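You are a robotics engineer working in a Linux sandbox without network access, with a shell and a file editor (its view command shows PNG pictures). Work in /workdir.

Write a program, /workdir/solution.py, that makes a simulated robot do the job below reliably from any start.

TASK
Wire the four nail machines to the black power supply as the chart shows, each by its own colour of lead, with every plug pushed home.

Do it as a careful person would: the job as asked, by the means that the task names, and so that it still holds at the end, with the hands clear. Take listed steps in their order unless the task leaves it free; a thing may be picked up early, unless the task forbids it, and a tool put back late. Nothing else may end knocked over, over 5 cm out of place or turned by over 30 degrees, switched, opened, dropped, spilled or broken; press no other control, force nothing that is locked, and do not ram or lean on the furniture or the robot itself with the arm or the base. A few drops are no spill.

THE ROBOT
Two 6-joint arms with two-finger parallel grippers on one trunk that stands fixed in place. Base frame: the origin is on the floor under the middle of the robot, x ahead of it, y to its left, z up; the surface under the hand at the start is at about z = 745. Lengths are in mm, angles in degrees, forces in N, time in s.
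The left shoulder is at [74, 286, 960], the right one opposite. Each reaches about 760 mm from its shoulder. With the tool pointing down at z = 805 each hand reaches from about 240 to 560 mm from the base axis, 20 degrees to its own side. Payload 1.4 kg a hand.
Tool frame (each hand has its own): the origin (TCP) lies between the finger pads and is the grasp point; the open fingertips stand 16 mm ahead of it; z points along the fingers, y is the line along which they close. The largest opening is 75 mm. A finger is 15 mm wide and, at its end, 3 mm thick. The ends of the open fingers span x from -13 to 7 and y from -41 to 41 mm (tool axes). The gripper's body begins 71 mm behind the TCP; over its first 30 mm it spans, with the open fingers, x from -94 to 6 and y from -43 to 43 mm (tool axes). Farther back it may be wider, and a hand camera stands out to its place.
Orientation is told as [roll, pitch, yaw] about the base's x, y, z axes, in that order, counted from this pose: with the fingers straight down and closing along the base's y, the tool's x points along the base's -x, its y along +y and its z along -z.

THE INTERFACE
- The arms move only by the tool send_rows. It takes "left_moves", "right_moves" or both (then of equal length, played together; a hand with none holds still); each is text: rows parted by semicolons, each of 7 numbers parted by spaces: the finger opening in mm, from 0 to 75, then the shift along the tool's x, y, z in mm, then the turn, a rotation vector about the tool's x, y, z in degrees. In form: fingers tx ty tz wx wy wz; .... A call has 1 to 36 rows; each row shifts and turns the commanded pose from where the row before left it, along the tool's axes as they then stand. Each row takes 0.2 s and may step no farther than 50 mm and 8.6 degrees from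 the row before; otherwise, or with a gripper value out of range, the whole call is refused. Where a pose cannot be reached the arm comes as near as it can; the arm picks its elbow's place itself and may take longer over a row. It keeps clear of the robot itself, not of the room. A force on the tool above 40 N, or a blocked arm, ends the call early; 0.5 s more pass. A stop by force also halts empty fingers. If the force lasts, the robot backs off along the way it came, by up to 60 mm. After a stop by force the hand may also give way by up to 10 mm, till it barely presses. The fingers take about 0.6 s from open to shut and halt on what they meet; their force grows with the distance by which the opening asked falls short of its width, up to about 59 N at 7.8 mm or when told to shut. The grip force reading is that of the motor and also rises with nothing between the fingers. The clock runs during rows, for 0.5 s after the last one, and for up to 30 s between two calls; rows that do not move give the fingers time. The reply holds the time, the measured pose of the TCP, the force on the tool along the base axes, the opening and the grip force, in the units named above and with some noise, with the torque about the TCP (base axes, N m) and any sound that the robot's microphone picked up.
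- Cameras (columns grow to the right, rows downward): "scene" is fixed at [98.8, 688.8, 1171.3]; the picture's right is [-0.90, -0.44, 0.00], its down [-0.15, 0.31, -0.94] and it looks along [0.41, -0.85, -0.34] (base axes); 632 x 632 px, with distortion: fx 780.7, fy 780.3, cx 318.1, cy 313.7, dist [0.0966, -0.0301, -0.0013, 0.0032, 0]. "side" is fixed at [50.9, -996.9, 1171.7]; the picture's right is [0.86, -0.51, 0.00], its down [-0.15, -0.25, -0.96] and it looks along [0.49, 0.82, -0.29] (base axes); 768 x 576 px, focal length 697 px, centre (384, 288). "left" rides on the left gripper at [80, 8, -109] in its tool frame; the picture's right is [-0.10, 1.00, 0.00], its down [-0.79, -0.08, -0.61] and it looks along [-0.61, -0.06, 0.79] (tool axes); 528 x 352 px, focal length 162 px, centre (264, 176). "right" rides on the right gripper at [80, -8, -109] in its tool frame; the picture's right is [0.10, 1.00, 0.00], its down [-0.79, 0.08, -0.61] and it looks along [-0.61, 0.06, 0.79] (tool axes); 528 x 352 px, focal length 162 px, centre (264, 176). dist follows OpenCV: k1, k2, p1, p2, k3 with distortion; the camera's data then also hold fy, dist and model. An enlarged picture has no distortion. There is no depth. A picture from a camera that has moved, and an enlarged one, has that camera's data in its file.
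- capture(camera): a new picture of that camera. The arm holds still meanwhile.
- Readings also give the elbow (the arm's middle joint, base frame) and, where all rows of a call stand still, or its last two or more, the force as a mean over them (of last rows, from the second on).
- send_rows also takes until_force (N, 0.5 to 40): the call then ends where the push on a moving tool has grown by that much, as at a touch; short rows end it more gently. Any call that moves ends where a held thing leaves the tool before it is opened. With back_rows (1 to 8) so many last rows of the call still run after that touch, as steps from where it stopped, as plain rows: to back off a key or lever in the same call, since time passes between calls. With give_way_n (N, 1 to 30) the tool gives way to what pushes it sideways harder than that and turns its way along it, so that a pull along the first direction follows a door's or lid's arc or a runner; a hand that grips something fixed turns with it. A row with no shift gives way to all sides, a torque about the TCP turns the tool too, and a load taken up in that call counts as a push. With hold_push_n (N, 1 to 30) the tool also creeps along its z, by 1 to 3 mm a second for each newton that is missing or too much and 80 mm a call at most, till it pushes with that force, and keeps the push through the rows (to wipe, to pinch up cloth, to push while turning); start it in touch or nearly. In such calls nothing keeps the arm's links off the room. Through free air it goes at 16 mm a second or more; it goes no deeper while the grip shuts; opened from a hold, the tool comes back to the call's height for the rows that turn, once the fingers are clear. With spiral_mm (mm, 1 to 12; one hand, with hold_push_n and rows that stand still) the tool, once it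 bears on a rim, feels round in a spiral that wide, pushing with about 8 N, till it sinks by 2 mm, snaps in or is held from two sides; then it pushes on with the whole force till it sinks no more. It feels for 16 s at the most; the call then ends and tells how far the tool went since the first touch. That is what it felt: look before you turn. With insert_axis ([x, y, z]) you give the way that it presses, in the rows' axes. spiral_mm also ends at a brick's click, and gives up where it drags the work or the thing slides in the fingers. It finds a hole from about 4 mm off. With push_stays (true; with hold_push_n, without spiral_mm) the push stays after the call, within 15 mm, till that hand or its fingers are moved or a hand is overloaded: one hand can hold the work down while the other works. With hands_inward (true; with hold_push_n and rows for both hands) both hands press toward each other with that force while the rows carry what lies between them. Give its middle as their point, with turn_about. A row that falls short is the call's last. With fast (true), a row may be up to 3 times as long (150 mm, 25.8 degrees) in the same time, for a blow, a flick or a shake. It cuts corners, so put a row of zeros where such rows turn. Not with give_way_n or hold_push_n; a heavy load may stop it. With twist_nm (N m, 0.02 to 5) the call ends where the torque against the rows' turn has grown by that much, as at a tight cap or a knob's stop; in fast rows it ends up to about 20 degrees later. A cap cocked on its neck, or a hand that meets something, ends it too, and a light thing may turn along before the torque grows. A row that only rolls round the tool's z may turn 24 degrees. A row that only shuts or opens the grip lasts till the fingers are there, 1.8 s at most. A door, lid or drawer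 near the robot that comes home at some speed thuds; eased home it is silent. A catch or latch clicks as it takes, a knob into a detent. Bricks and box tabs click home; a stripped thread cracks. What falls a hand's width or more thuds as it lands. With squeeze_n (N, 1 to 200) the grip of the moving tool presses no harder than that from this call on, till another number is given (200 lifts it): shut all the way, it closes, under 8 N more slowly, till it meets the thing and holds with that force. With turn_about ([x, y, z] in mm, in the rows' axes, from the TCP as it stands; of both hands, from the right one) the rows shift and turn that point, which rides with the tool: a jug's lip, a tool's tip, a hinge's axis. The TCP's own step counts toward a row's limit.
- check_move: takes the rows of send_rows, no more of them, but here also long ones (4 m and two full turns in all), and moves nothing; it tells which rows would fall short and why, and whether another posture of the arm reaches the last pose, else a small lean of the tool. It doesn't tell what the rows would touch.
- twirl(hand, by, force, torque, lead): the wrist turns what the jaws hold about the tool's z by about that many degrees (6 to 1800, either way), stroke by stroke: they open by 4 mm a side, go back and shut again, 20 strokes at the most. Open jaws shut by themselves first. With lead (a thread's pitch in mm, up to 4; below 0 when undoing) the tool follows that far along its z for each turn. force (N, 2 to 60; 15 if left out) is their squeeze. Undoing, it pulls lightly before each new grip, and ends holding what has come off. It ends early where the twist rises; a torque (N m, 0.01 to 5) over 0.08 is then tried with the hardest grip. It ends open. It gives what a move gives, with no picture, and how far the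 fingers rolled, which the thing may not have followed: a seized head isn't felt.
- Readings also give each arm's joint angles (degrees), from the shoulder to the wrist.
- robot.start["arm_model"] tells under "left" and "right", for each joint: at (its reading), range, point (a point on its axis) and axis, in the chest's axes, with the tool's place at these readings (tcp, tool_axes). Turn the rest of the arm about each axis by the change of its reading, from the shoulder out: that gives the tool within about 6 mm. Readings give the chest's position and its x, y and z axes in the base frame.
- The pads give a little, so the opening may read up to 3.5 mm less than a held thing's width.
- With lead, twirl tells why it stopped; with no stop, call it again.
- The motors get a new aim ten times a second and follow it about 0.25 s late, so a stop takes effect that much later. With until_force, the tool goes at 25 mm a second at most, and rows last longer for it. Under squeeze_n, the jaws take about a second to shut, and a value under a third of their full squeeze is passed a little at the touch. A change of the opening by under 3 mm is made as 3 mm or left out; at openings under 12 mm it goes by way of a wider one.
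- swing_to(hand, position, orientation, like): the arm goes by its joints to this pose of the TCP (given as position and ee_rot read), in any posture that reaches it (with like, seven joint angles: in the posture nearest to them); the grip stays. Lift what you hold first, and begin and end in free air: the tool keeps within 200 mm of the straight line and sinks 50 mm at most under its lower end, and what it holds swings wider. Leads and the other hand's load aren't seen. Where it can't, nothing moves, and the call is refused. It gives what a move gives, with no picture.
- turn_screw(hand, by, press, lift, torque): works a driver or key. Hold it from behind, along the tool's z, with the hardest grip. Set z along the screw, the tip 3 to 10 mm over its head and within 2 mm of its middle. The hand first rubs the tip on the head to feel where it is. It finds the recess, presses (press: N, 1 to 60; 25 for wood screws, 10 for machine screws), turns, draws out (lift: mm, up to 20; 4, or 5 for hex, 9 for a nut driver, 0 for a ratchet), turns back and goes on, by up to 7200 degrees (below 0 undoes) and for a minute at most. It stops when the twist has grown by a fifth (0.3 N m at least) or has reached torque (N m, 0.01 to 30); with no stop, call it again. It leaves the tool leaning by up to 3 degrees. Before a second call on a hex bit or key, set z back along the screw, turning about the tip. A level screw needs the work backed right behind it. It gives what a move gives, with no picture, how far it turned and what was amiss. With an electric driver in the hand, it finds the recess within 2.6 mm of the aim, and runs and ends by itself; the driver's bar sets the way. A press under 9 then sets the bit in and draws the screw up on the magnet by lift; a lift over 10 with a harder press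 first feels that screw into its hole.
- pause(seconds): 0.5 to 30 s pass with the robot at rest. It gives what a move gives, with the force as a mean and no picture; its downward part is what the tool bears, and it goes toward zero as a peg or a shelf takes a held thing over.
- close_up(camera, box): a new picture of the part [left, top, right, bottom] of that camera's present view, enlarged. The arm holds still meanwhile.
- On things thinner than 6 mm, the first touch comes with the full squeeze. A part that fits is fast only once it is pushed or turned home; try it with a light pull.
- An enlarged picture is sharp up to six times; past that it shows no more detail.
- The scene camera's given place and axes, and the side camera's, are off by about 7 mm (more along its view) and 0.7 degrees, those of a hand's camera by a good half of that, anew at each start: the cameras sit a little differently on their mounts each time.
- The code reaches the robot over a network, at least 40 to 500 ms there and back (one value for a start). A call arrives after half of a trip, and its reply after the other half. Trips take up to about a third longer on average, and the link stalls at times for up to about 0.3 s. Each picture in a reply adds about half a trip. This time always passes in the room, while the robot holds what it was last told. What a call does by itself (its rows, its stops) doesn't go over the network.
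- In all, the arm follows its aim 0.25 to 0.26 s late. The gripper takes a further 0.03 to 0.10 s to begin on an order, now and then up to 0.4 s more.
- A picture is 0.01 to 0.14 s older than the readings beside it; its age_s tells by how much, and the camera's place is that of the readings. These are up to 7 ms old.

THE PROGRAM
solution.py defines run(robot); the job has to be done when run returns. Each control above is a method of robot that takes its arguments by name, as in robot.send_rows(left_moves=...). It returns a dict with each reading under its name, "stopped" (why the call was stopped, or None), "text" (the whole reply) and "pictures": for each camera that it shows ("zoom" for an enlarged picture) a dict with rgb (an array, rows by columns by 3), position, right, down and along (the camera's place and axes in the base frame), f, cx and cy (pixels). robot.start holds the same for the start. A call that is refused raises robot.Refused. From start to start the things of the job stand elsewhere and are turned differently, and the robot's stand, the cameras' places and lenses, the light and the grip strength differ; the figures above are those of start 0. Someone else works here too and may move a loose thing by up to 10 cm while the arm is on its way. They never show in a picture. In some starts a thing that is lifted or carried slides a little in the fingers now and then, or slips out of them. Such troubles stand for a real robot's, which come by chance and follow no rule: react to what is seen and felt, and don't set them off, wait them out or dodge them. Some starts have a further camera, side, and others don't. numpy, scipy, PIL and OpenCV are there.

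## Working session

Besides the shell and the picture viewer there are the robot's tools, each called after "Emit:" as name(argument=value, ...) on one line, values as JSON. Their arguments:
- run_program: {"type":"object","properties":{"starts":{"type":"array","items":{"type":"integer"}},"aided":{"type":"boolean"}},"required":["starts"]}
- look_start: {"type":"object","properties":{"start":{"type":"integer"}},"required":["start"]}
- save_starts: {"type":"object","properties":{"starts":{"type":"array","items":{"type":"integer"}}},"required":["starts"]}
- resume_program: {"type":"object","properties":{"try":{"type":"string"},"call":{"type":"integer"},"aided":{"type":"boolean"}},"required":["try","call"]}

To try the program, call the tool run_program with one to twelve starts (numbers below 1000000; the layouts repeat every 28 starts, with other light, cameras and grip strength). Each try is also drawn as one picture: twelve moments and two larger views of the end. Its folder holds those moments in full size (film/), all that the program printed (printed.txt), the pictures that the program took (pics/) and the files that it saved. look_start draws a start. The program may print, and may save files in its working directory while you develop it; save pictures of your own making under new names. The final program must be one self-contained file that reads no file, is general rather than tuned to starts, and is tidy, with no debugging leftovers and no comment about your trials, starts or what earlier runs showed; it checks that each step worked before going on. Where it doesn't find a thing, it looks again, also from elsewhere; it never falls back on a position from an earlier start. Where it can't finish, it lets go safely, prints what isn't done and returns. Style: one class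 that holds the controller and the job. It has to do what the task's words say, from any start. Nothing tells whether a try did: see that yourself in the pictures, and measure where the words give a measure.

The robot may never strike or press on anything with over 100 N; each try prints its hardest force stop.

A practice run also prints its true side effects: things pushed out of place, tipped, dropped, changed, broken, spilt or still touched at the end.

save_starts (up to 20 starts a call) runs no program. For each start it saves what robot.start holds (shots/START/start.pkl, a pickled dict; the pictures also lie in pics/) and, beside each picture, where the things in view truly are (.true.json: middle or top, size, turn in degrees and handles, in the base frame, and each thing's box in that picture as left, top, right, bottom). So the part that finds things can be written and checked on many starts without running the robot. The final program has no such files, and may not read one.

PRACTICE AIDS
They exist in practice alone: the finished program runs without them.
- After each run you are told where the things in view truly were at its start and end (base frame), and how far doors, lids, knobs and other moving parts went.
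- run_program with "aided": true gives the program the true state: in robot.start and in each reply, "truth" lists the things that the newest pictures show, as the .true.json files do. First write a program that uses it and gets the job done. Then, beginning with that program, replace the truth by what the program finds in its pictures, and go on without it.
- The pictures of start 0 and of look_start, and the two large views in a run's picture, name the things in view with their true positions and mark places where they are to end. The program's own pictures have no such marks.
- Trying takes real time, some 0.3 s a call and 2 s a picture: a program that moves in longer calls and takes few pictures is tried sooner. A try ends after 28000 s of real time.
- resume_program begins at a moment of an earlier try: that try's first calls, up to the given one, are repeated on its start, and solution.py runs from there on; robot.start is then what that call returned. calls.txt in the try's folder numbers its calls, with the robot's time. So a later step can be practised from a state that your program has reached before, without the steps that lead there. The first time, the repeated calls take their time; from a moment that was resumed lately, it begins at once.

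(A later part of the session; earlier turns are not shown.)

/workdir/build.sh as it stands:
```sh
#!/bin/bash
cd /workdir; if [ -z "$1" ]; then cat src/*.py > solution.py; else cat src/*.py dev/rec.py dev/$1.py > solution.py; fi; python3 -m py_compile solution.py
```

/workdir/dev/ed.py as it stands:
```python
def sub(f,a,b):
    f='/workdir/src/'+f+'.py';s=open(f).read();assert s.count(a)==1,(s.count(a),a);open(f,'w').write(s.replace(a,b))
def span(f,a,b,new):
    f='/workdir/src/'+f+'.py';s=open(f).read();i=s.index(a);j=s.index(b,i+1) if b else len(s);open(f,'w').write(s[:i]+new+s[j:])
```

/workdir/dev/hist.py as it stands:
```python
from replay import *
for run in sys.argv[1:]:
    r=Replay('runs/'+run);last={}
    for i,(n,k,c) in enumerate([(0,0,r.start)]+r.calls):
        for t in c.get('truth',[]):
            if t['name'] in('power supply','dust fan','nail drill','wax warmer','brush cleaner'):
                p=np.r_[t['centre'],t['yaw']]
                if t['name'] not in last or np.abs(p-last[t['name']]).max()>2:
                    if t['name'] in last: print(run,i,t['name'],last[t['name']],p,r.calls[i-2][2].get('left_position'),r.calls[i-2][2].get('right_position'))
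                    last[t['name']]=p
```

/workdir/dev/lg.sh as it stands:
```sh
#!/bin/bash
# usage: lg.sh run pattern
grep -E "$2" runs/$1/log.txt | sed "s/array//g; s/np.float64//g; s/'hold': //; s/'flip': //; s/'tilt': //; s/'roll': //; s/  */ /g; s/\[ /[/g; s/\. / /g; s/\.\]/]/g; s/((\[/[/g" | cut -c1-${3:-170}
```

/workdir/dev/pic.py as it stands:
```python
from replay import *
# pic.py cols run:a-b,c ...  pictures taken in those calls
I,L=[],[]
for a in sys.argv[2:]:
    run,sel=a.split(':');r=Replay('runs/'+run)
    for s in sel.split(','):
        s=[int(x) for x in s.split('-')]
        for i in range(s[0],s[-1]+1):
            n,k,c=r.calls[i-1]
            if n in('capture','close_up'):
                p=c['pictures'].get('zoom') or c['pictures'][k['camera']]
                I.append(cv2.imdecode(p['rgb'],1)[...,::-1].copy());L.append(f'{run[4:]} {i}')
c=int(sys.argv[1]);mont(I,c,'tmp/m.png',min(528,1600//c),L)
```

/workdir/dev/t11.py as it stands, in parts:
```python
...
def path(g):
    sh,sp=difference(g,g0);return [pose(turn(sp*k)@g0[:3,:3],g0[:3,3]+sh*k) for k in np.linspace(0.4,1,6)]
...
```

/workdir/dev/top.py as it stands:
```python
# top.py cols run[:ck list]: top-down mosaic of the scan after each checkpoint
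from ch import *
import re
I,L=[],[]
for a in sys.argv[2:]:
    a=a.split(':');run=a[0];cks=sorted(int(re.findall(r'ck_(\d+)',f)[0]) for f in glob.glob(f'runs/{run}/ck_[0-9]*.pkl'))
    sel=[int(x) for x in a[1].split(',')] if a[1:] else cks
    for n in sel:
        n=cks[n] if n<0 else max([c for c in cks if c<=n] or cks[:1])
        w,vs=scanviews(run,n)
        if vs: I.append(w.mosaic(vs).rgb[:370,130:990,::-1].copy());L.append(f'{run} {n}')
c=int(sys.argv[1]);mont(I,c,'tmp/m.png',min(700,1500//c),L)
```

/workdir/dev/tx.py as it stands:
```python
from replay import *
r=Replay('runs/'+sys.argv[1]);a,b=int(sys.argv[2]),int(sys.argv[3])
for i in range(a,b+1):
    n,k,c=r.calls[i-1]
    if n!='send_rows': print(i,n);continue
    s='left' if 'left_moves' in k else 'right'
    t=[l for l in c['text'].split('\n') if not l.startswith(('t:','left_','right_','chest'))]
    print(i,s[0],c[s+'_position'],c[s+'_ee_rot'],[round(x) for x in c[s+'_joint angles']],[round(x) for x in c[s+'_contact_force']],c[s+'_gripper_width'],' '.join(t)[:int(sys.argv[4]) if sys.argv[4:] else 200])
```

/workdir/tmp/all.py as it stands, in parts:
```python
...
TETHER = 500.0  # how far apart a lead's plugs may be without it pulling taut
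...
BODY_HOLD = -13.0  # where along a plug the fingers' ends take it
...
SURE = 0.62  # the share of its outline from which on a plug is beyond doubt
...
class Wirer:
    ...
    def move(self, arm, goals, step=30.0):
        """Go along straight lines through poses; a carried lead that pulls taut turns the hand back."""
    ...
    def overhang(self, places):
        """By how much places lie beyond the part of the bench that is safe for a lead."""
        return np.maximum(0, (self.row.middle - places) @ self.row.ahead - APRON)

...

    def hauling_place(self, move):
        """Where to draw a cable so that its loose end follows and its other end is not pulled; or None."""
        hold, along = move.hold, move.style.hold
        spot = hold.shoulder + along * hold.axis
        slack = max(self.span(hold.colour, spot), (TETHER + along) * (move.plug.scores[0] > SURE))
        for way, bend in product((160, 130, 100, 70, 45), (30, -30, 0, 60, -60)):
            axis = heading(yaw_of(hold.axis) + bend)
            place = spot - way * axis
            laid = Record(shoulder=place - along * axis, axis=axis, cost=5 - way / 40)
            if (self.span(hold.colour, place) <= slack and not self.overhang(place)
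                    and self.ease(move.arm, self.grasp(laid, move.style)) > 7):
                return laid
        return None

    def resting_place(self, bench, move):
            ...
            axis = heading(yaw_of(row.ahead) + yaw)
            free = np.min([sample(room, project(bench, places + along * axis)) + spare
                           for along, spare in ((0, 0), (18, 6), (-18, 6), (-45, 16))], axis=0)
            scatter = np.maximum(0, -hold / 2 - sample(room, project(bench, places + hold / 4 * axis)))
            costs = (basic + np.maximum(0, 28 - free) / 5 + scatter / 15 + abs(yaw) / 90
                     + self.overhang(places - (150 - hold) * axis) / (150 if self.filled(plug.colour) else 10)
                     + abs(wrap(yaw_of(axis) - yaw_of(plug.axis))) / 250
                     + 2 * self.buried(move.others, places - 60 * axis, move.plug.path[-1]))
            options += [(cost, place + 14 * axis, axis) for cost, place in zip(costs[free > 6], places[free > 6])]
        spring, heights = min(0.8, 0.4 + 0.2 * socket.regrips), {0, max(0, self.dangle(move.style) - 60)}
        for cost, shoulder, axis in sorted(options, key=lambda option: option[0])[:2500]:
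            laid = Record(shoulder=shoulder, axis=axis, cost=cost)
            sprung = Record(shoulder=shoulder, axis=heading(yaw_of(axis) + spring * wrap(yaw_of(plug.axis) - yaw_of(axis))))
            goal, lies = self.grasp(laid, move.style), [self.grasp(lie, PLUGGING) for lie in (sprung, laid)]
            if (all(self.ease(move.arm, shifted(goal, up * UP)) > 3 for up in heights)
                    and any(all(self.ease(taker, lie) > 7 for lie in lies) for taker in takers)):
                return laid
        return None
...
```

View /workdir/tmp/m.png

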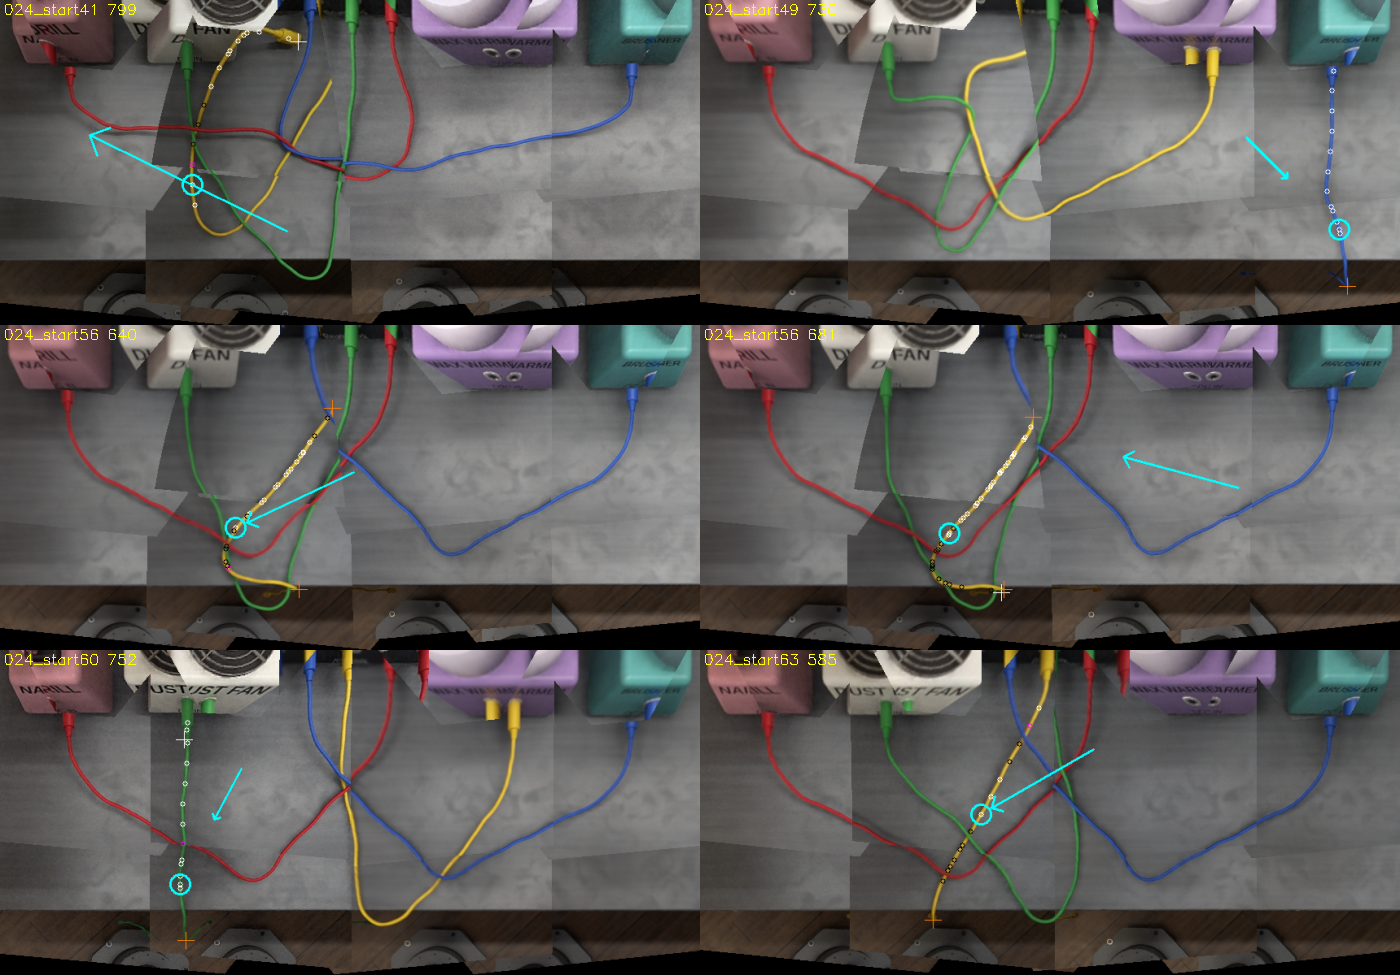

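```bash
cd /workdir && export OMP_NUM_THREADS=1 OPENBLAS_NUM_THREADS=1 && cat > tmp/e.py <<'EOF'
import sys; sys.path.insert(0,'dev')
from ed import *
sub('40_plan','''    def hauling_place(self, move):''','''    def leeway(self, move):
        """How far from that socket a hold may be taken: no farther than it is, unless its plug lies in plain view."""
        plug, along = move.plug, move.style.hold
        plain = along == BODY_HOLD or (plug.scores[0] > SURE and self.overhang(plug.shoulder) < 30)
        return max(self.span(plug.colour, plug.trail[-int(along)]), (TETHER + along) * plain)

    def hauling_place(self, move):''')
sub('40_plan','''        spot = hold.shoulder + along * hold.axis
        slack = max(self.span(hold.colour, spot), (TETHER + along) * (move.plug.scores[0] > SURE))
''','')
sub('40_plan','place = spot - way * axis','place = hold.shoulder + along * hold.axis - way * axis')
sub('40_plan','<= slack and not','<= self.leeway(move) and not')
sub('40_plan','''            options += [(cost, place + 14 * axis, axis) for cost, place in zip(costs[free > 6], places[free > 6])]
''','''            fit = (free > 6) & (self.span(plug.colour, places + (14 + hold) * axis) <= self.leeway(move))
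            options += [(cost, place + 14 * axis, axis) for cost, place in zip(costs[fit], places[fit])]
''')
EOF
python3 tmp/e.py && ./build.sh z && python3 dev/ch.py 8 024_start41:799 024_start56:681 2>&1 | tail -3 | cut -c1-200;  python3 dev/ch.py 4 024_start51:1277,1314 024_start41:499 2>&1 | tail -3 | cut -c1-200; python3 dev/dry.py 024_start41 799 2>&1 | tail -4 | cut -c1-200
```

```text
024_start41 799 5 yellow wax warmer right [-270, 0, 25, 0, True] 19.5
024_start56 681 11 yellow wax warmer right [-145, 0, 5, 0, False] 13.9
024_start51 1277 18 yellow outlet 2 right [-145, 0, 5, 0, False] 9.8
024_start51 1314 2 yellow outlet 2 left [-65, 0, 5, 0, False] 6.1
024_start41 499 3 yellow outlet 2 left [-13.0, 0, 5, 0, False] 8.7
Still running in the background as job /tmp/bash_jobs.1000/c15a26225f16 (pid 8813).
```

```bash
kill -- -$(cat /tmp/bash_jobs.1000/c15a26225f16/pid); cd /workdir; rm -rf runs/016_* runs/017_* runs/018_*; tail -3 solution.py | cut -c1-100
```

```text
    if w.row:
        w.ck(); w.scan(150)
        for a in w.arms: w.park(a)
```

Emit:
run_program(starts=[41,49,55,56,60,63], aided=true)

```text
start 41: the program ran to its end; ended at 1490 s after 977 calls; force stops 0; side effects: none; picture: runs/025_start41/film.png
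truly, at the start (base frame, mm): red lead middle [361.0, -247.0, 747.0]; red plug middle [378.0, -77.0, 751.0], turned 168.0 degrees; red plug middle [421.0, -90.0, 751.0], turned -6.0 degrees; green lead middle [329.0, 281.0, 747.0]; green plug middle [301.0, 113.0, 751.0], turned 139.0 degrees; green plug middle [345.0, 112.0, 751.0], turned 177.0 degrees; yellow lead middle [418.0, 181.0, 747.0]; yellow plug middle [409.0, 19.0, 751.0], turned -6.0 degrees; yellow plug middle [454.0, 12.0, 751.0], turned 168.0 degrees; blue lead middle [325.0, -396.0, 748.0]; blue plug middle [306.0, -236.0, 751.0], turned 169.0 degrees; blue plug middle [355.0, -221.0, 751.0], turned 172.0 degrees; wax warmer middle [538.0, -250.0, 796.0], turned -88.0 degrees; brush cleaner middle [543.0, -400.0, 797.0], turned -88.0 degrees; nail drill middle [519.0, 289.0, 791.0], turned -88.0 degrees; power supply middle [656.0, -51.0, 779.0], turned -88.0 degrees
truly, at the end (base frame, mm): red lead middle [370.0, 68.0, 758.0]; red plug middle [460.0, 287.0, 779.0], turned -80.0 degrees; red plug middle [535.0, -118.0, 778.0], turned -50.0 degrees; green lead middle [342.0, 25.0, 757.0]; green plug middle [534.0, -77.0, 779.0], turned -64.0 degrees; green plug middle [466.0, 138.0, 779.0], turned -166.0 degrees; yellow lead middle [348.0, -145.0, 755.0]; yellow plug middle [479.0, -253.0, 779.0], turned 101.0 degrees; yellow plug middle [532.0, -34.0, 779.0], turned 116.0 degrees; blue lead middle [377.0, -192.0, 759.0]; blue plug middle [531.0, 7.0, 779.0], turned -86.0 degrees; blue plug middle [483.0, -401.0, 779.0], turned 87.0 degrees; brush cleaner middle [543.0, -400.0, 797.0], turned -89.0 degrees; gel polish bottle middle [363.0, -672.0, 780.0], turned -88.0 degrees; wax warmer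 middle [538.0, -251.0, 796.0], turned -88.0 degrees; gel polish bottle middle [428.0, -669.0, 780.0], turned -88.0 degrees

start 49: the program ran to its end; ended at 1722 s after 1323 calls; force stops 0; side effects: brush cleaner tipped; picture: runs/025_start49/film.png
truly, at the start (base frame, mm): red lead middle [358.0, -250.0, 747.0]; red plug middle [371.0, -80.0, 751.0], turned 165.0 degrees; red plug middle [415.0, -89.0, 751.0], turned -15.0 degrees; green lead middle [315.0, 246.0, 748.0]; green plug middle [332.0, 77.0, 751.0], turned 16.0 degrees; green plug middle [370.0, 87.0, 751.0], turned -161.0 degrees; yellow lead middle [390.0, 155.0, 748.0]; yellow plug middle [439.0, -7.0, 751.0], turned -157.0 degrees; yellow plug middle [480.0, 10.0, 751.0], turned 130.0 degrees; blue lead middle [476.0, -338.0, 747.0]; blue plug middle [413.0, -181.0, 751.0], turned -173.0 degrees; blue plug middle [453.0, -170.0, 751.0], turned 26.0 degrees; wax warmer middle [573.0, -285.0, 796.0], turned -88.0 degrees; dust fan middle [560.0, 104.0, 779.0], turned -88.0 degrees; brush cleaner middle [579.0, -435.0, 797.0], turned -88.0 degrees; nail drill middle [554.0, 254.0, 791.0], turned -88.0 degrees
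truly, at the end (base frame, mm): red lead middle [406.0, 33.0, 757.0]; red plug middle [495.0, 252.0, 779.0], turned -74.0 degrees; red plug middle [570.0, -154.0, 779.0], turned -66.0 degrees; green lead middle [410.0, -11.0, 760.0]; green plug middle [568.0, -113.0, 779.0], turned -87.0 degrees; green plug middle [501.0, 102.0, 779.0], turned -91.0 degrees; yellow lead middle [424.0, -106.0, 758.0]; yellow plug middle [515.0, -287.0, 778.0], turned -125.0 degrees; yellow plug middle [567.0, -70.0, 779.0], turned 93.0 degrees; blue lead middle [325.0, -357.0, 687.0]; blue plug middle [290.0, -358.0, 389.0], turned -55.0 degrees; blue plug middle [469.0, -374.0, 850.0], turned 175.0 degrees; brush cleaner middle [487.0, -376.0, 790.0], turned -96.0 degrees; gel polish bottle middle [398.0, -707.0, 780.0], turned -88.0 degrees; wax warmer middle [574.0, -285.0, 796.0], turned -88.0 degrees; gel polish bottle middle [463.0, -705.0, 780.0], turned -88.0 degrees
Not done: the blue lead is not home in the outlet 1.

start 55: the program ran to its end; ended at 1742 s after 1281 calls; force stops 0; side effects: dust fan tipped; picture: runs/025_start55/film.png
truly, at the start (base frame, mm): red lead middle [434.0, -354.0, 748.0]; red plug middle [427.0, -183.0, 751.0], turned 147.0 degrees; red plug middle [465.0, -206.0, 751.0], turned -29.0 degrees; green lead middle [417.0, 30.0, 748.0]; green plug middle [327.0, -111.0, 751.0], turned -20.0 degrees; green plug middle [368.0, -136.0, 751.0], turned 141.0 degrees; yellow lead middle [375.0, 111.0, 748.0]; yellow plug middle [410.0, -29.0, 755.0], turned 171.0 degrees; yellow plug middle [464.0, -55.0, 751.0], turned 9.0 degrees; blue lead middle [400.0, -480.0, 747.0]; blue plug middle [340.0, -320.0, 751.0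], turned -173.0 degrees; blue plug middle [384.0, -310.0, 751.0], turned 25.0 degrees; wax warmer middle [573.0, -356.0, 796.0], turned -88.0 degrees; dust fan middle [560.0, 33.0, 779.0], turned -88.0 degrees; brush cleaner middle [579.0, -506.0, 797.0], turned -88.0 degrees; nail drill middle [555.0, 183.0, 791.0], turned -88.0 degrees
truly, at the end (base frame, mm): red lead middle [406.0, -21.0, 760.0]; red plug middle [496.0, 182.0, 779.0], turned -79.0 degrees; red plug middle [569.0, -225.0, 778.0], turned -49.0 degrees; green lead middle [327.0, -9.0, 763.0]; green plug middle [266.0, -50.0, 524.0], turned -103.0 degrees; green plug middle [413.0, 105.0, 852.0], turned -35.0 degrees; yellow lead middle [429.0, -117.0, 763.0]; yellow plug middle [567.0, -142.0, 779.0], turned 97.0 degrees; yellow plug middle [508.0, -274.0, 779.0], turned 27.0 degrees; blue lead middle [414.0, -300.0, 757.0]; blue plug middle [564.0, -100.0, 779.0], turned -85.0 degrees; blue plug middle [520.0, -508.0, 779.0], turned -83.0 degrees; wax warmer middle [546.0, -321.0, 796.0], turned -140.0 degrees; dust fan middle [408.0, 108.0, 792.0], turned -130.0 degrees; brush cleaner middle [580.0, -506.0, 797.0], turned -88.0 degrees; nail drill middle [556.0, 183.0, 791.0], turned -88.0 degrees
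Not done: the green lead is not home in the outlet 3.

start 56: the program ran to its end; ended at 1860 s after 1407 calls; force stops 0; side effects: brush cleaner tipped; picture: runs/025_start56/film.png
truly, at the start (base frame, mm): red lead middle [440.0, -313.0, 747.0]; red plug middle [430.0, -143.0, 751.0], turned 176.0 degrees; red plug middle [475.0, -147.0, 751.0], turned 0.0 degrees; green lead middle [340.0, 187.0, 747.0]; green plug middle [332.0, 17.0, 751.0], turned 155.0 degrees; green plug middle [377.0, 21.0, 751.0], turned -179.0 degrees; yellow lead middle [377.0, 120.0, 748.0]; yellow plug middle [357.0, -49.0, 751.0], turned 2.0 degrees; yellow plug middle [402.0, -48.0, 751.0], turned 3.0 degrees; blue lead middle [325.0, -359.0, 747.0]; blue plug middle [343.0, -190.0, 751.0], turned -13.0 degrees; blue plug middle [387.0, -201.0, 751.0], turned -13.0 degrees; wax warmer middle [573.0, -285.0, 796.0], turned -88.0 degrees; dust fan middle [560.0, 104.0, 779.0], turned -88.0 degrees; nail drill middle [554.0, 254.0, 791.0], turned -88.0 degrees; brush cleaner middle [579.0, -435.0, 797.0], turned -88.0 degrees
truly, at the end (base frame, mm): red lead middle [405.0, 31.0, 758.0]; red plug middle [494.0, 252.0, 779.0], turned 83.0 degrees; red plug middle [570.0, -155.0, 779.0], turned -55.0 degrees; green lead middle [385.0, -45.0, 757.0]; green plug middle [569.0, -113.0, 779.0], turned 93.0 degrees; green plug middle [501.0, 102.0, 779.0], turned -109.0 degrees; yellow lead middle [415.0, -98.0, 758.0]; yellow plug middle [514.0, -284.0, 778.0], turned -126.0 degrees; yellow plug middle [567.0, -71.0, 779.0], turned 97.0 degrees; blue lead middle [329.0, -393.0, 700.0]; blue plug middle [288.0, -399.0, 407.0], turned -114.0 degrees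; blue plug middle [460.0, -372.0, 851.0], turned -43.0 degrees; brush cleaner middle [453.0, -356.0, 790.0], turned 21.0 degrees; gel polish bottle middle [398.0, -707.0, 780.0], turned -88.0 degrees; nail drill middle [554.0, 254.0, 791.0], turned -88.0 degrees; wax warmer middle [574.0, -283.0, 796.0], turned -88.0 degrees
Not done: the blue lead is not home in the outlet 1.

start 60: the program ran to its end; ended at 1058 s after 807 calls; force stops 0; side effects: none; picture: runs/025_start60/film.png
truly, at the start (base frame, mm): red lead middle [379.0, -214.0, 747.0]; red plug middle [423.0, -48.0, 751.0], turned 159.0 degrees; red plug middle [463.0, -68.0, 751.0], turned -7.0 degrees; green lead middle [298.0, 158.0, 746.0]; green plug middle [335.0, -8.0, 751.0], turned -160.0 degrees; green plug middle [377.0, 8.0, 751.0], turned -160.0 degrees; yellow lead middle [414.0, 284.0, 747.0]; yellow plug middle [418.0, 114.0, 751.0], turned 14.0 degrees; yellow plug middle [462.0, 121.0, 751.0], turned -178.0 degrees; blue lead middle [325.0, -304.0, 748.0]; blue plug middle [352.0, -136.0, 751.0], turned -17.0 degrees; blue plug middle [396.0, -150.0, 751.0], turned -19.0 degrees; wax warmer middle [573.0, -215.0, 796.0], turned -88.0 degrees; dust fan middle [560.0, 175.0, 779.0], turned -88.0 degrees; brush cleaner middle [579.0, -365.0, 797.0], turned -88.0 degrees; nail drill middle [554.0, 325.0, 791.0], turned -88.0 degrees
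truly, at the end (base frame, mm): red lead middle [365.0, 19.0, 752.0]; red plug middle [257.0, -24.0, 591.0], turned -3.0 degrees; red plug middle [552.0, -55.0, 779.0], turned -125.0 degrees; green lead middle [374.0, 57.0, 758.0]; green plug middle [556.0, -15.0, 780.0], turned -93.0 degrees; green plug middle [501.0, 173.0, 779.0], turned -94.0 degrees; yellow lead middle [388.0, -56.0, 762.0]; yellow plug middle [512.0, -217.0, 779.0], turned -103.0 degrees; yellow plug middle [560.0, 27.0, 779.0], turned -110.0 degrees; blue lead middle [422.0, -142.0, 761.0]; blue plug middle [562.0, 69.0, 779.0], turned -92.0 degrees; blue plug middle [518.0, -366.0, 779.0], turned -83.0 degrees; gel polish bottle middle [398.0, -636.0, 780.0], turned -88.0 degrees; nail drill middle [554.0, 325.0, 791.0], turned -88.0 degrees; gel polish bottle middle [463.0, -634.0, 780.0], turned -88.0 degrees; gel polish bottle middle [401.0, -701.0, 780.0], turned -88.0 degrees
Not done: the red lead is not home in the nail drill.

start 63: the program ran to its end; ended at 1839 s after 1078 calls; force stops 0; side effects: supply was pushed out of place; picture: runs/025_start63/film.png
truly, at the start (base frame, mm): red lead middle [479.0, -263.0, 747.0]; red plug middle [423.0, -103.0, 751.0], turned -171.0 degrees; red plug middle [467.0, -94.0, 751.0], turned 16.0 degrees; green lead middle [382.0, 201.0, 747.0]; green plug middle [373.0, 51.0, 751.0], turned -23.0 degrees; green plug middle [413.0, 32.0, 751.0], turned 152.0 degrees; yellow lead middle [426.0, 271.0, 747.0]; yellow plug middle [433.0, 101.0, 751.0], turned 14.0 degrees; yellow plug middle [477.0, 109.0, 751.0], turned 179.0 degrees; blue lead middle [366.0, -357.0, 747.0]; blue plug middle [346.0, -189.0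, 751.0], turned 176.0 degrees; blue plug middle [390.0, -189.0, 751.0], turned 8.0 degrees; wax warmer middle [573.0, -215.0, 796.0], turned -88.0 degrees; nail drill middle [554.0, 325.0, 791.0], turned -88.0 degrees; brush cleaner middle [579.0, -365.0, 797.0], turned -88.0 degrees
truly, at the end (base frame, mm): red lead middle [298.0, -113.0, 781.0]; red plug middle [414.0, 178.0, 779.0], turned -26.0 degrees; red plug middle [331.0, -342.0, 779.0], turned 108.0 degrees; green lead middle [308.0, -105.0, 773.0]; green plug middle [300.0, -314.0, 779.0], turned -37.0 degrees; green plug middle [492.0, 136.0, 779.0], turned -84.0 degrees; yellow lead middle [238.0, -290.0, 724.0]; yellow plug middle [231.0, -252.0, 539.0], turned 125.0 degrees; yellow plug middle [269.0, -289.0, 779.0], turned 170.0 degrees; blue lead middle [313.0, -397.0, 755.0]; blue plug middle [239.0, -259.0, 778.0], turned -37.0 degrees; blue plug middle [520.0, -367.0, 779.0], turned 77.0 degrees; power supply middle [368.0, -208.0, 779.0], turned -42.0 degrees; nail drill middle [438.0, 234.0, 791.0], turned -22.0 degrees; gel polish bottle middle [398.0, -636.0, 780.0], turned -88.0 degrees; gel polish bottle middle [463.0, -634.0, 780.0], turned -88.0 degrees
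Not done: the yellow lead is not home in the wax warmer.
```

```bash
cd /workdir && export OMP_NUM_THREADS=1 OPENBLAS_NUM_THREADS=1 && for s in 49 63; do echo $s; dev/lg.sh 025_start$s "MOVE|HUNG|STRAIN|^CK|width" 112 | awk '/^CK/{ck=$2;next}/True/{on=1}on{print ck": "$0}' | cut -c1-112 | head -24; python3 dev/hist.py 025_start$s | awk '{print $2}' | tr '\n' ' '; done
```

```text
49
730: 748 MOVE blue [251 -468 3] outlet 1 right {-70, 180, 5, 0, 'haul': True} 28.6 [384., -396., 3]), -135)
730: 765 width 1.7 [0.51 -0.32 -9.92] [2.51 0.94 -2.04]
782: 800 MOVE blue [257 -405 3] outlet 1 right {-70, 180, 5, 0, 'haul': True} 28.3 [382., -314., 3]), -131)
782: 819 width 1.8 [-0.3 0.18 -10.78] [2.85 -0.05 -1.19]
837: 855 MOVE blue [260 -333 3] outlet 1 right {-70, 180, 25, 0, 'haul': True} 28.2 [402., -374., 3]), 148)
837: 874 width 1.6 [0.76 1.25 -8.81] [3.67 -0.7 -1.84]
894: 912 MOVE blue [258 -398 3] outlet 1 right {-70, 180, 25, 0, 'haul': True} 28.3 [404., -355., 3]), -178)
894: 932 width 1.9 [2.8 -0.31 -9.1 ] [1.59 0.07 -2.2 ]
949: 967 MOVE blue [359 -342 3] outlet 1 right {-70, 180, 5, 0, 'haul': True} 28.5 [435., -446., 3]), 100)
949: 982 width 2.0 [0.61 0.49 -0.18] [1.24 -0.86 -4.67]
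997: 1015 MOVE blue [263 -437 3] outlet 1 right {-70, 180, 5, 0, 'haul': True} 28.8 [391., -503., 3]), 130)
997: 1032 width 2.0 [0.78 -0.44 -4.95] [1.13 2.03 -3.58]
1051: 1069 MOVE blue [265 -503 3] outlet 1 right {-95, 0, 5, 0, 'haul': True} 28.8 [380., -427., 3]), -119)
1051: 1085 width 2.0 [-0.66 1.2 -10.7 ] [2.16 -0.71 -0.92]
1107: 1116 MOVE blue [523 -411 7] outlet 1 right {-50, 0, 8, 18, 'haul': False} 6.5 [474., -413., 6]), -44)
1107: 1134 width 1.8 [4.08 1.33 -1.82] [-5.85 -1.66 -10.47]
1107: 1149 STRAIN [-5.2 9.16 -14.23]
1107: 1152 STRAIN [2.51 -1.79 -20.26]
1158: 1167 MOVE blue [490 -436 7] outlet 1 right {-50, 0, 25, 0, 'haul': False} 4.0 [489., -384., 6]), -29)
1158: 1185 width 1.3 [-0.56 0.67 -10.69] [1.83 -1.14 -2.16]
1158: 1187 STRAIN [9.74 -2.12 12.8 ]
1190: 1199 MOVE blue [481 -426 6] outlet 1 right {-13.0, 0, 35.0, 0, 'haul': False} -0.1 None
1204: 1213 MOVE blue [480 -425 7] outlet 1 right {-13.0, 0, 35.0, 0, 'haul': False} 4.4 None
1218: 1227 MOVE blue [481 -426 6] outlet 1 right {-65, 0, 5, 0, 'haul': False} 5.9 [474., -387., 6]), -44)
829 830 991 992 1108 1136 1137 1138 1140 1142 1143 1144 1146 1147 1157 1186 1187 1188 1271 1272 1273 1274 1276 1277 1278 1279 1280 1282 1283 1284 63
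592: 610 MOVE yellow [255 116 3] wax warmer right {-145, 0, 8, -18, 'haul': True} 28.6 [396., 51., 3]), 123)
592: 624 width 2.1 [-0.32 -0.1 -0.99] [0.5 1.21 -4.85]
643: 653 MOVE yellow [536 -39 6] wax warmer right {-13.0, 0, 35.0, 0, 'haul': False} 2.1 None
658: 667 MOVE yellow [308 -265 7] wax warmer right {-13.0, 0, 35.0, 0, 'haul': False} 2.4 None
672: 681 MOVE yellow [308 -265 7] wax warmer right {-13.0, 0, 35.0, 0, 'haul': False} 6.9 None
686: 695 MOVE yellow [309 -264 7] wax warmer right {-100, 0, 5, 0, 'haul': False} 7.8 [446., -231., 6]), 62)
686: 714 width 3.1 [0.6 1.21 -9.85] [0.51 2.57 -1.2 ]
686: 718 STRAIN [-4.21 -13.02 11.26]
721: 730 MOVE yellow [308 -266 7] wax warmer right {-80, 0, 5, 0, 'haul': False} 8.1 [377., -219., 6]), 77)
721: 750 width 4.4 [1.47 -0.1 -9.14] [-3.55 2.59 -4.57]
721: 756 STRAIN [-1.26 -12.59 10.44]
759: 768 MOVE yellow [308 -266 7] wax warmer right {-80, 0, 25, 0, 'haul': False} 10.5 [433., -244., 6]), 62)
759: 787 width 2.7 [-1.08 1.34 -10.84] [2.31 3.15 -1.73]
759: 793 STRAIN [-1.76 -15.74 7.3 ]
796: 814 MOVE yellow [248 -285 7] wax warmer right {-13.0, 180, 5, 0, 'haul': False} 13.0 [408., -256., 6]), -58
796: 826 width 18.9 [-2 -1.23 19.9 ] [5.99 3.05 -10.97]
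828: 846 MOVE yellow [271 -257 6] wax warmer right {-13.0, 0, 5, 0, 'haul': False} 24.3 [453., -242., 6]), 2)
850: 868 MOVE yellow [249 -286 6] wax warmer right {-13.0, 0, 8, -18, 'haul': False} 20.0 [453., -242., 6]), 2)
850: 885 width 11.1 [1.12 -0.17 -1.87] [-0.24 3.19 -3.73]
850: 889 STRAIN [-13.58 5.19 14.63]
894: 912 MOVE yellow [273 -290 6] wax warmer right {-13.0, 0, 5, 0, 'haul': False} 29.9 [454., -255., 6]), 2)
916: 925 MOVE yellow [269 -290 6] wax warmer right {-13.0, 0, 25, 0, 'haul': False} 19.2 [492., -241., 6]), 2)
930: 948 MOVE yellow [268 -290 6] wax warmer right {-13.0, 0, 8, 18, 'haul': False} 34.1 [454., -255., 6]), 2)
952: 970 MOVE yellow [269 -290 6] wax warmer right {-13.0, 180, 8, 18, 'haul': False} 36.8 [408., -271., 6]), 62
644 646 648 648 648 649 655 655 657 718 719 790 791 792 793 793 794 795 887 889 890 891 
```

```bash
cd /workdir && export OMP_NUM_THREADS=1 OPENBLAS_NUM_THREADS=1 && python3 dev/pic.py 3 025_start63:616-653 && cp tmp/m.png tmp/m2.png && python3 dev/tx.py 025_start63 624 650 | cut -c1-150; python3 dev/top.py 3 025_start49:782,837,894,949,997,1107
```

```text
624 r [393.4, 62.4, 765.0] [-18.4, -7.2, 155.4] [48, 46, 0, 93, 25, 78, -104] [-1, -2, 3] 2.1 right joints allow a turn about the tool's z of: [230.0,
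625 r [400.3, 54.5, 770.2] [-17.8, -7.8, 156.1] [47, 45, 0, 92, 28, 77, -107] [-3, -1, 0] 2.1 right joints allow a turn about the tool's z of: [230.0,
626 r [429.7, 39.8, 772.8] [-18.1, -8.2, 156.3] [42, 47, 0, 88, 31, 76, -111] [-3, -1, -2] 2.1 right joints allow a turn about the tool's z of: [230.0
627 r [429.6, 37.4, 790.2] [-17.1, -8.5, 156.0] [42, 46, 0, 86, 36, 76, -111] [-4, -2, -1] 2.1 right joints allow a turn about the tool's z of: [230.0
628 close_up
629 r [431.9, 34.1, 815.9] [-17.1, -8.4, 141.7] [44, 42, 0, 86, 36, 80, -96] [-1, 0, -2] 2.1 right joints allow a turn about the tool's z of: [220.0, 
630 close_up
631 r [431.8, 16.1, 818.7] [-16.3, -8.8, 139.5] [42, 40, 0, 88, 36, 80, -95] [-4, -2, 1] 2.1 right joints allow a turn about the tool's z of: [220.0, 
632 r [439.1, -2.5, 817.0] [-16.2, -8.6, 136.8] [40, 39, 0, 91, 35, 80, -94] [0, 2, 0] 2.1 right joints allow a turn about the tool's z of: [220.0, -2
633 r [447.9, -19.0, 818.0] [-16.7, -8.6, 134.3] [38, 38, 0, 92, 34, 80, -94] [5, 5, -1] 2.1 right joints allow a turn about the tool's z of: [220.0, 
634 r [456.5, -36.9, 817.2] [-16.9, -8.4, 131.5] [35, 38, 0, 94, 33, 80, -94] [4, 3, 0] 2.1 right joints allow a turn about the tool's z of: [220.0, -
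635 r [463.3, -54.8, 816.4] [-17.1, -8.3, 129.0] [33, 37, 0, 95, 31, 80, -93] [2, 2, -2] 2.1 right joints allow a turn about the tool's z of: [220.0, 
636 r [471.2, -72.7, 816.5] [-17.0, -7.9, 126.3] [31, 36, 0, 96, 31, 81, -93] [3, 3, 0] 2.1 right joints allow a turn about the tool's z of: [220.0, -
637 r [475.7, -70.6, 795.7] [-18.5, -7.6, 126.4] [31, 39, 0, 98, 25, 81, -93] [1, 0, 3] 2.1 right joints allow a turn about the tool's z of: [220.0, -
638 r [477.3, -70.5, 780.8] [-18.8, -7.6, 126.4] [31, 41, 0, 99, 22, 81, -93] [-1, 0, 2] 2.1 right joints allow a turn about the tool's z of: [220.0, 
639 r [477.3, -72.4, 780.0] [-18.7, -7.6, 126.2] [31, 41, 0, 99, 22, 81, -93] [-5, -2, 2] 2.1 right joints allow a turn about the tool's z of: [220.0,
640 r [478.9, -74.0, 774.4] [-19.0, -7.6, 126.2] [30, 41, 0, 99, 21, 81, -93] [-5, -2, 1] 2.1 right joints allow a turn about the tool's z of: [220.0,
641 r [480.5, -73.7, 771.4] [-19.3, -7.5, 126.2] [30, 42, 0, 99, 20, 81, -93] [-2, 0, 4] 2.1 right joints allow a turn about the tool's z of: [220.0, 
642 r [484.4, -71.5, 772.5] [-20.7, -7.3, 126.4] [30, 42, 0, 100, 18, 81, -93] [0, 1, 3] 22.3 right joints allow a turn about the tool's z of: [220.0,
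643 r [475.3, -81.6, 802.4] [-18.4, -7.5, 125.8] [30, 37, 0, 99, 26, 81, -93] [1, 2, -1] 22.3 right joints allow a turn about the tool's z of: [220.0,
644 r [493.1, -149.0, 882.9] [3.2, -2.8, 3.4] [17, 54, 0, 47, 75, 88, 14] [-2, 4, -6] 22.7 right joints allow a turn about the tool's z of: [100.0, -1
645 close_up
646 r [401.4, -155.1, 883.4] [3.6, -10.1, 1.4] [21, 24, 0, 97, 48, 90, 19] [14, 7, -9] 22.7 right joints allow a turn about the tool's z of: [100.0, -
647 close_up
648 r [274.1, -389.9, 958.4] [7.6, -4.8, -0.5] [-25, -1, 0, 110, 70, 81, -24] [4, 10, -13] 22.9 right joints allow a turn about the tool's z of: [160.
649 l [474.6, 125.7, 896.8] [-0.7, 0.3, 0.8] [20, 56, 0, 40, 83, 89, 21] [-4, 2, -1] 21.8 left joints allow a turn about the tool's z of: [140.0, -100
650 close_up
```

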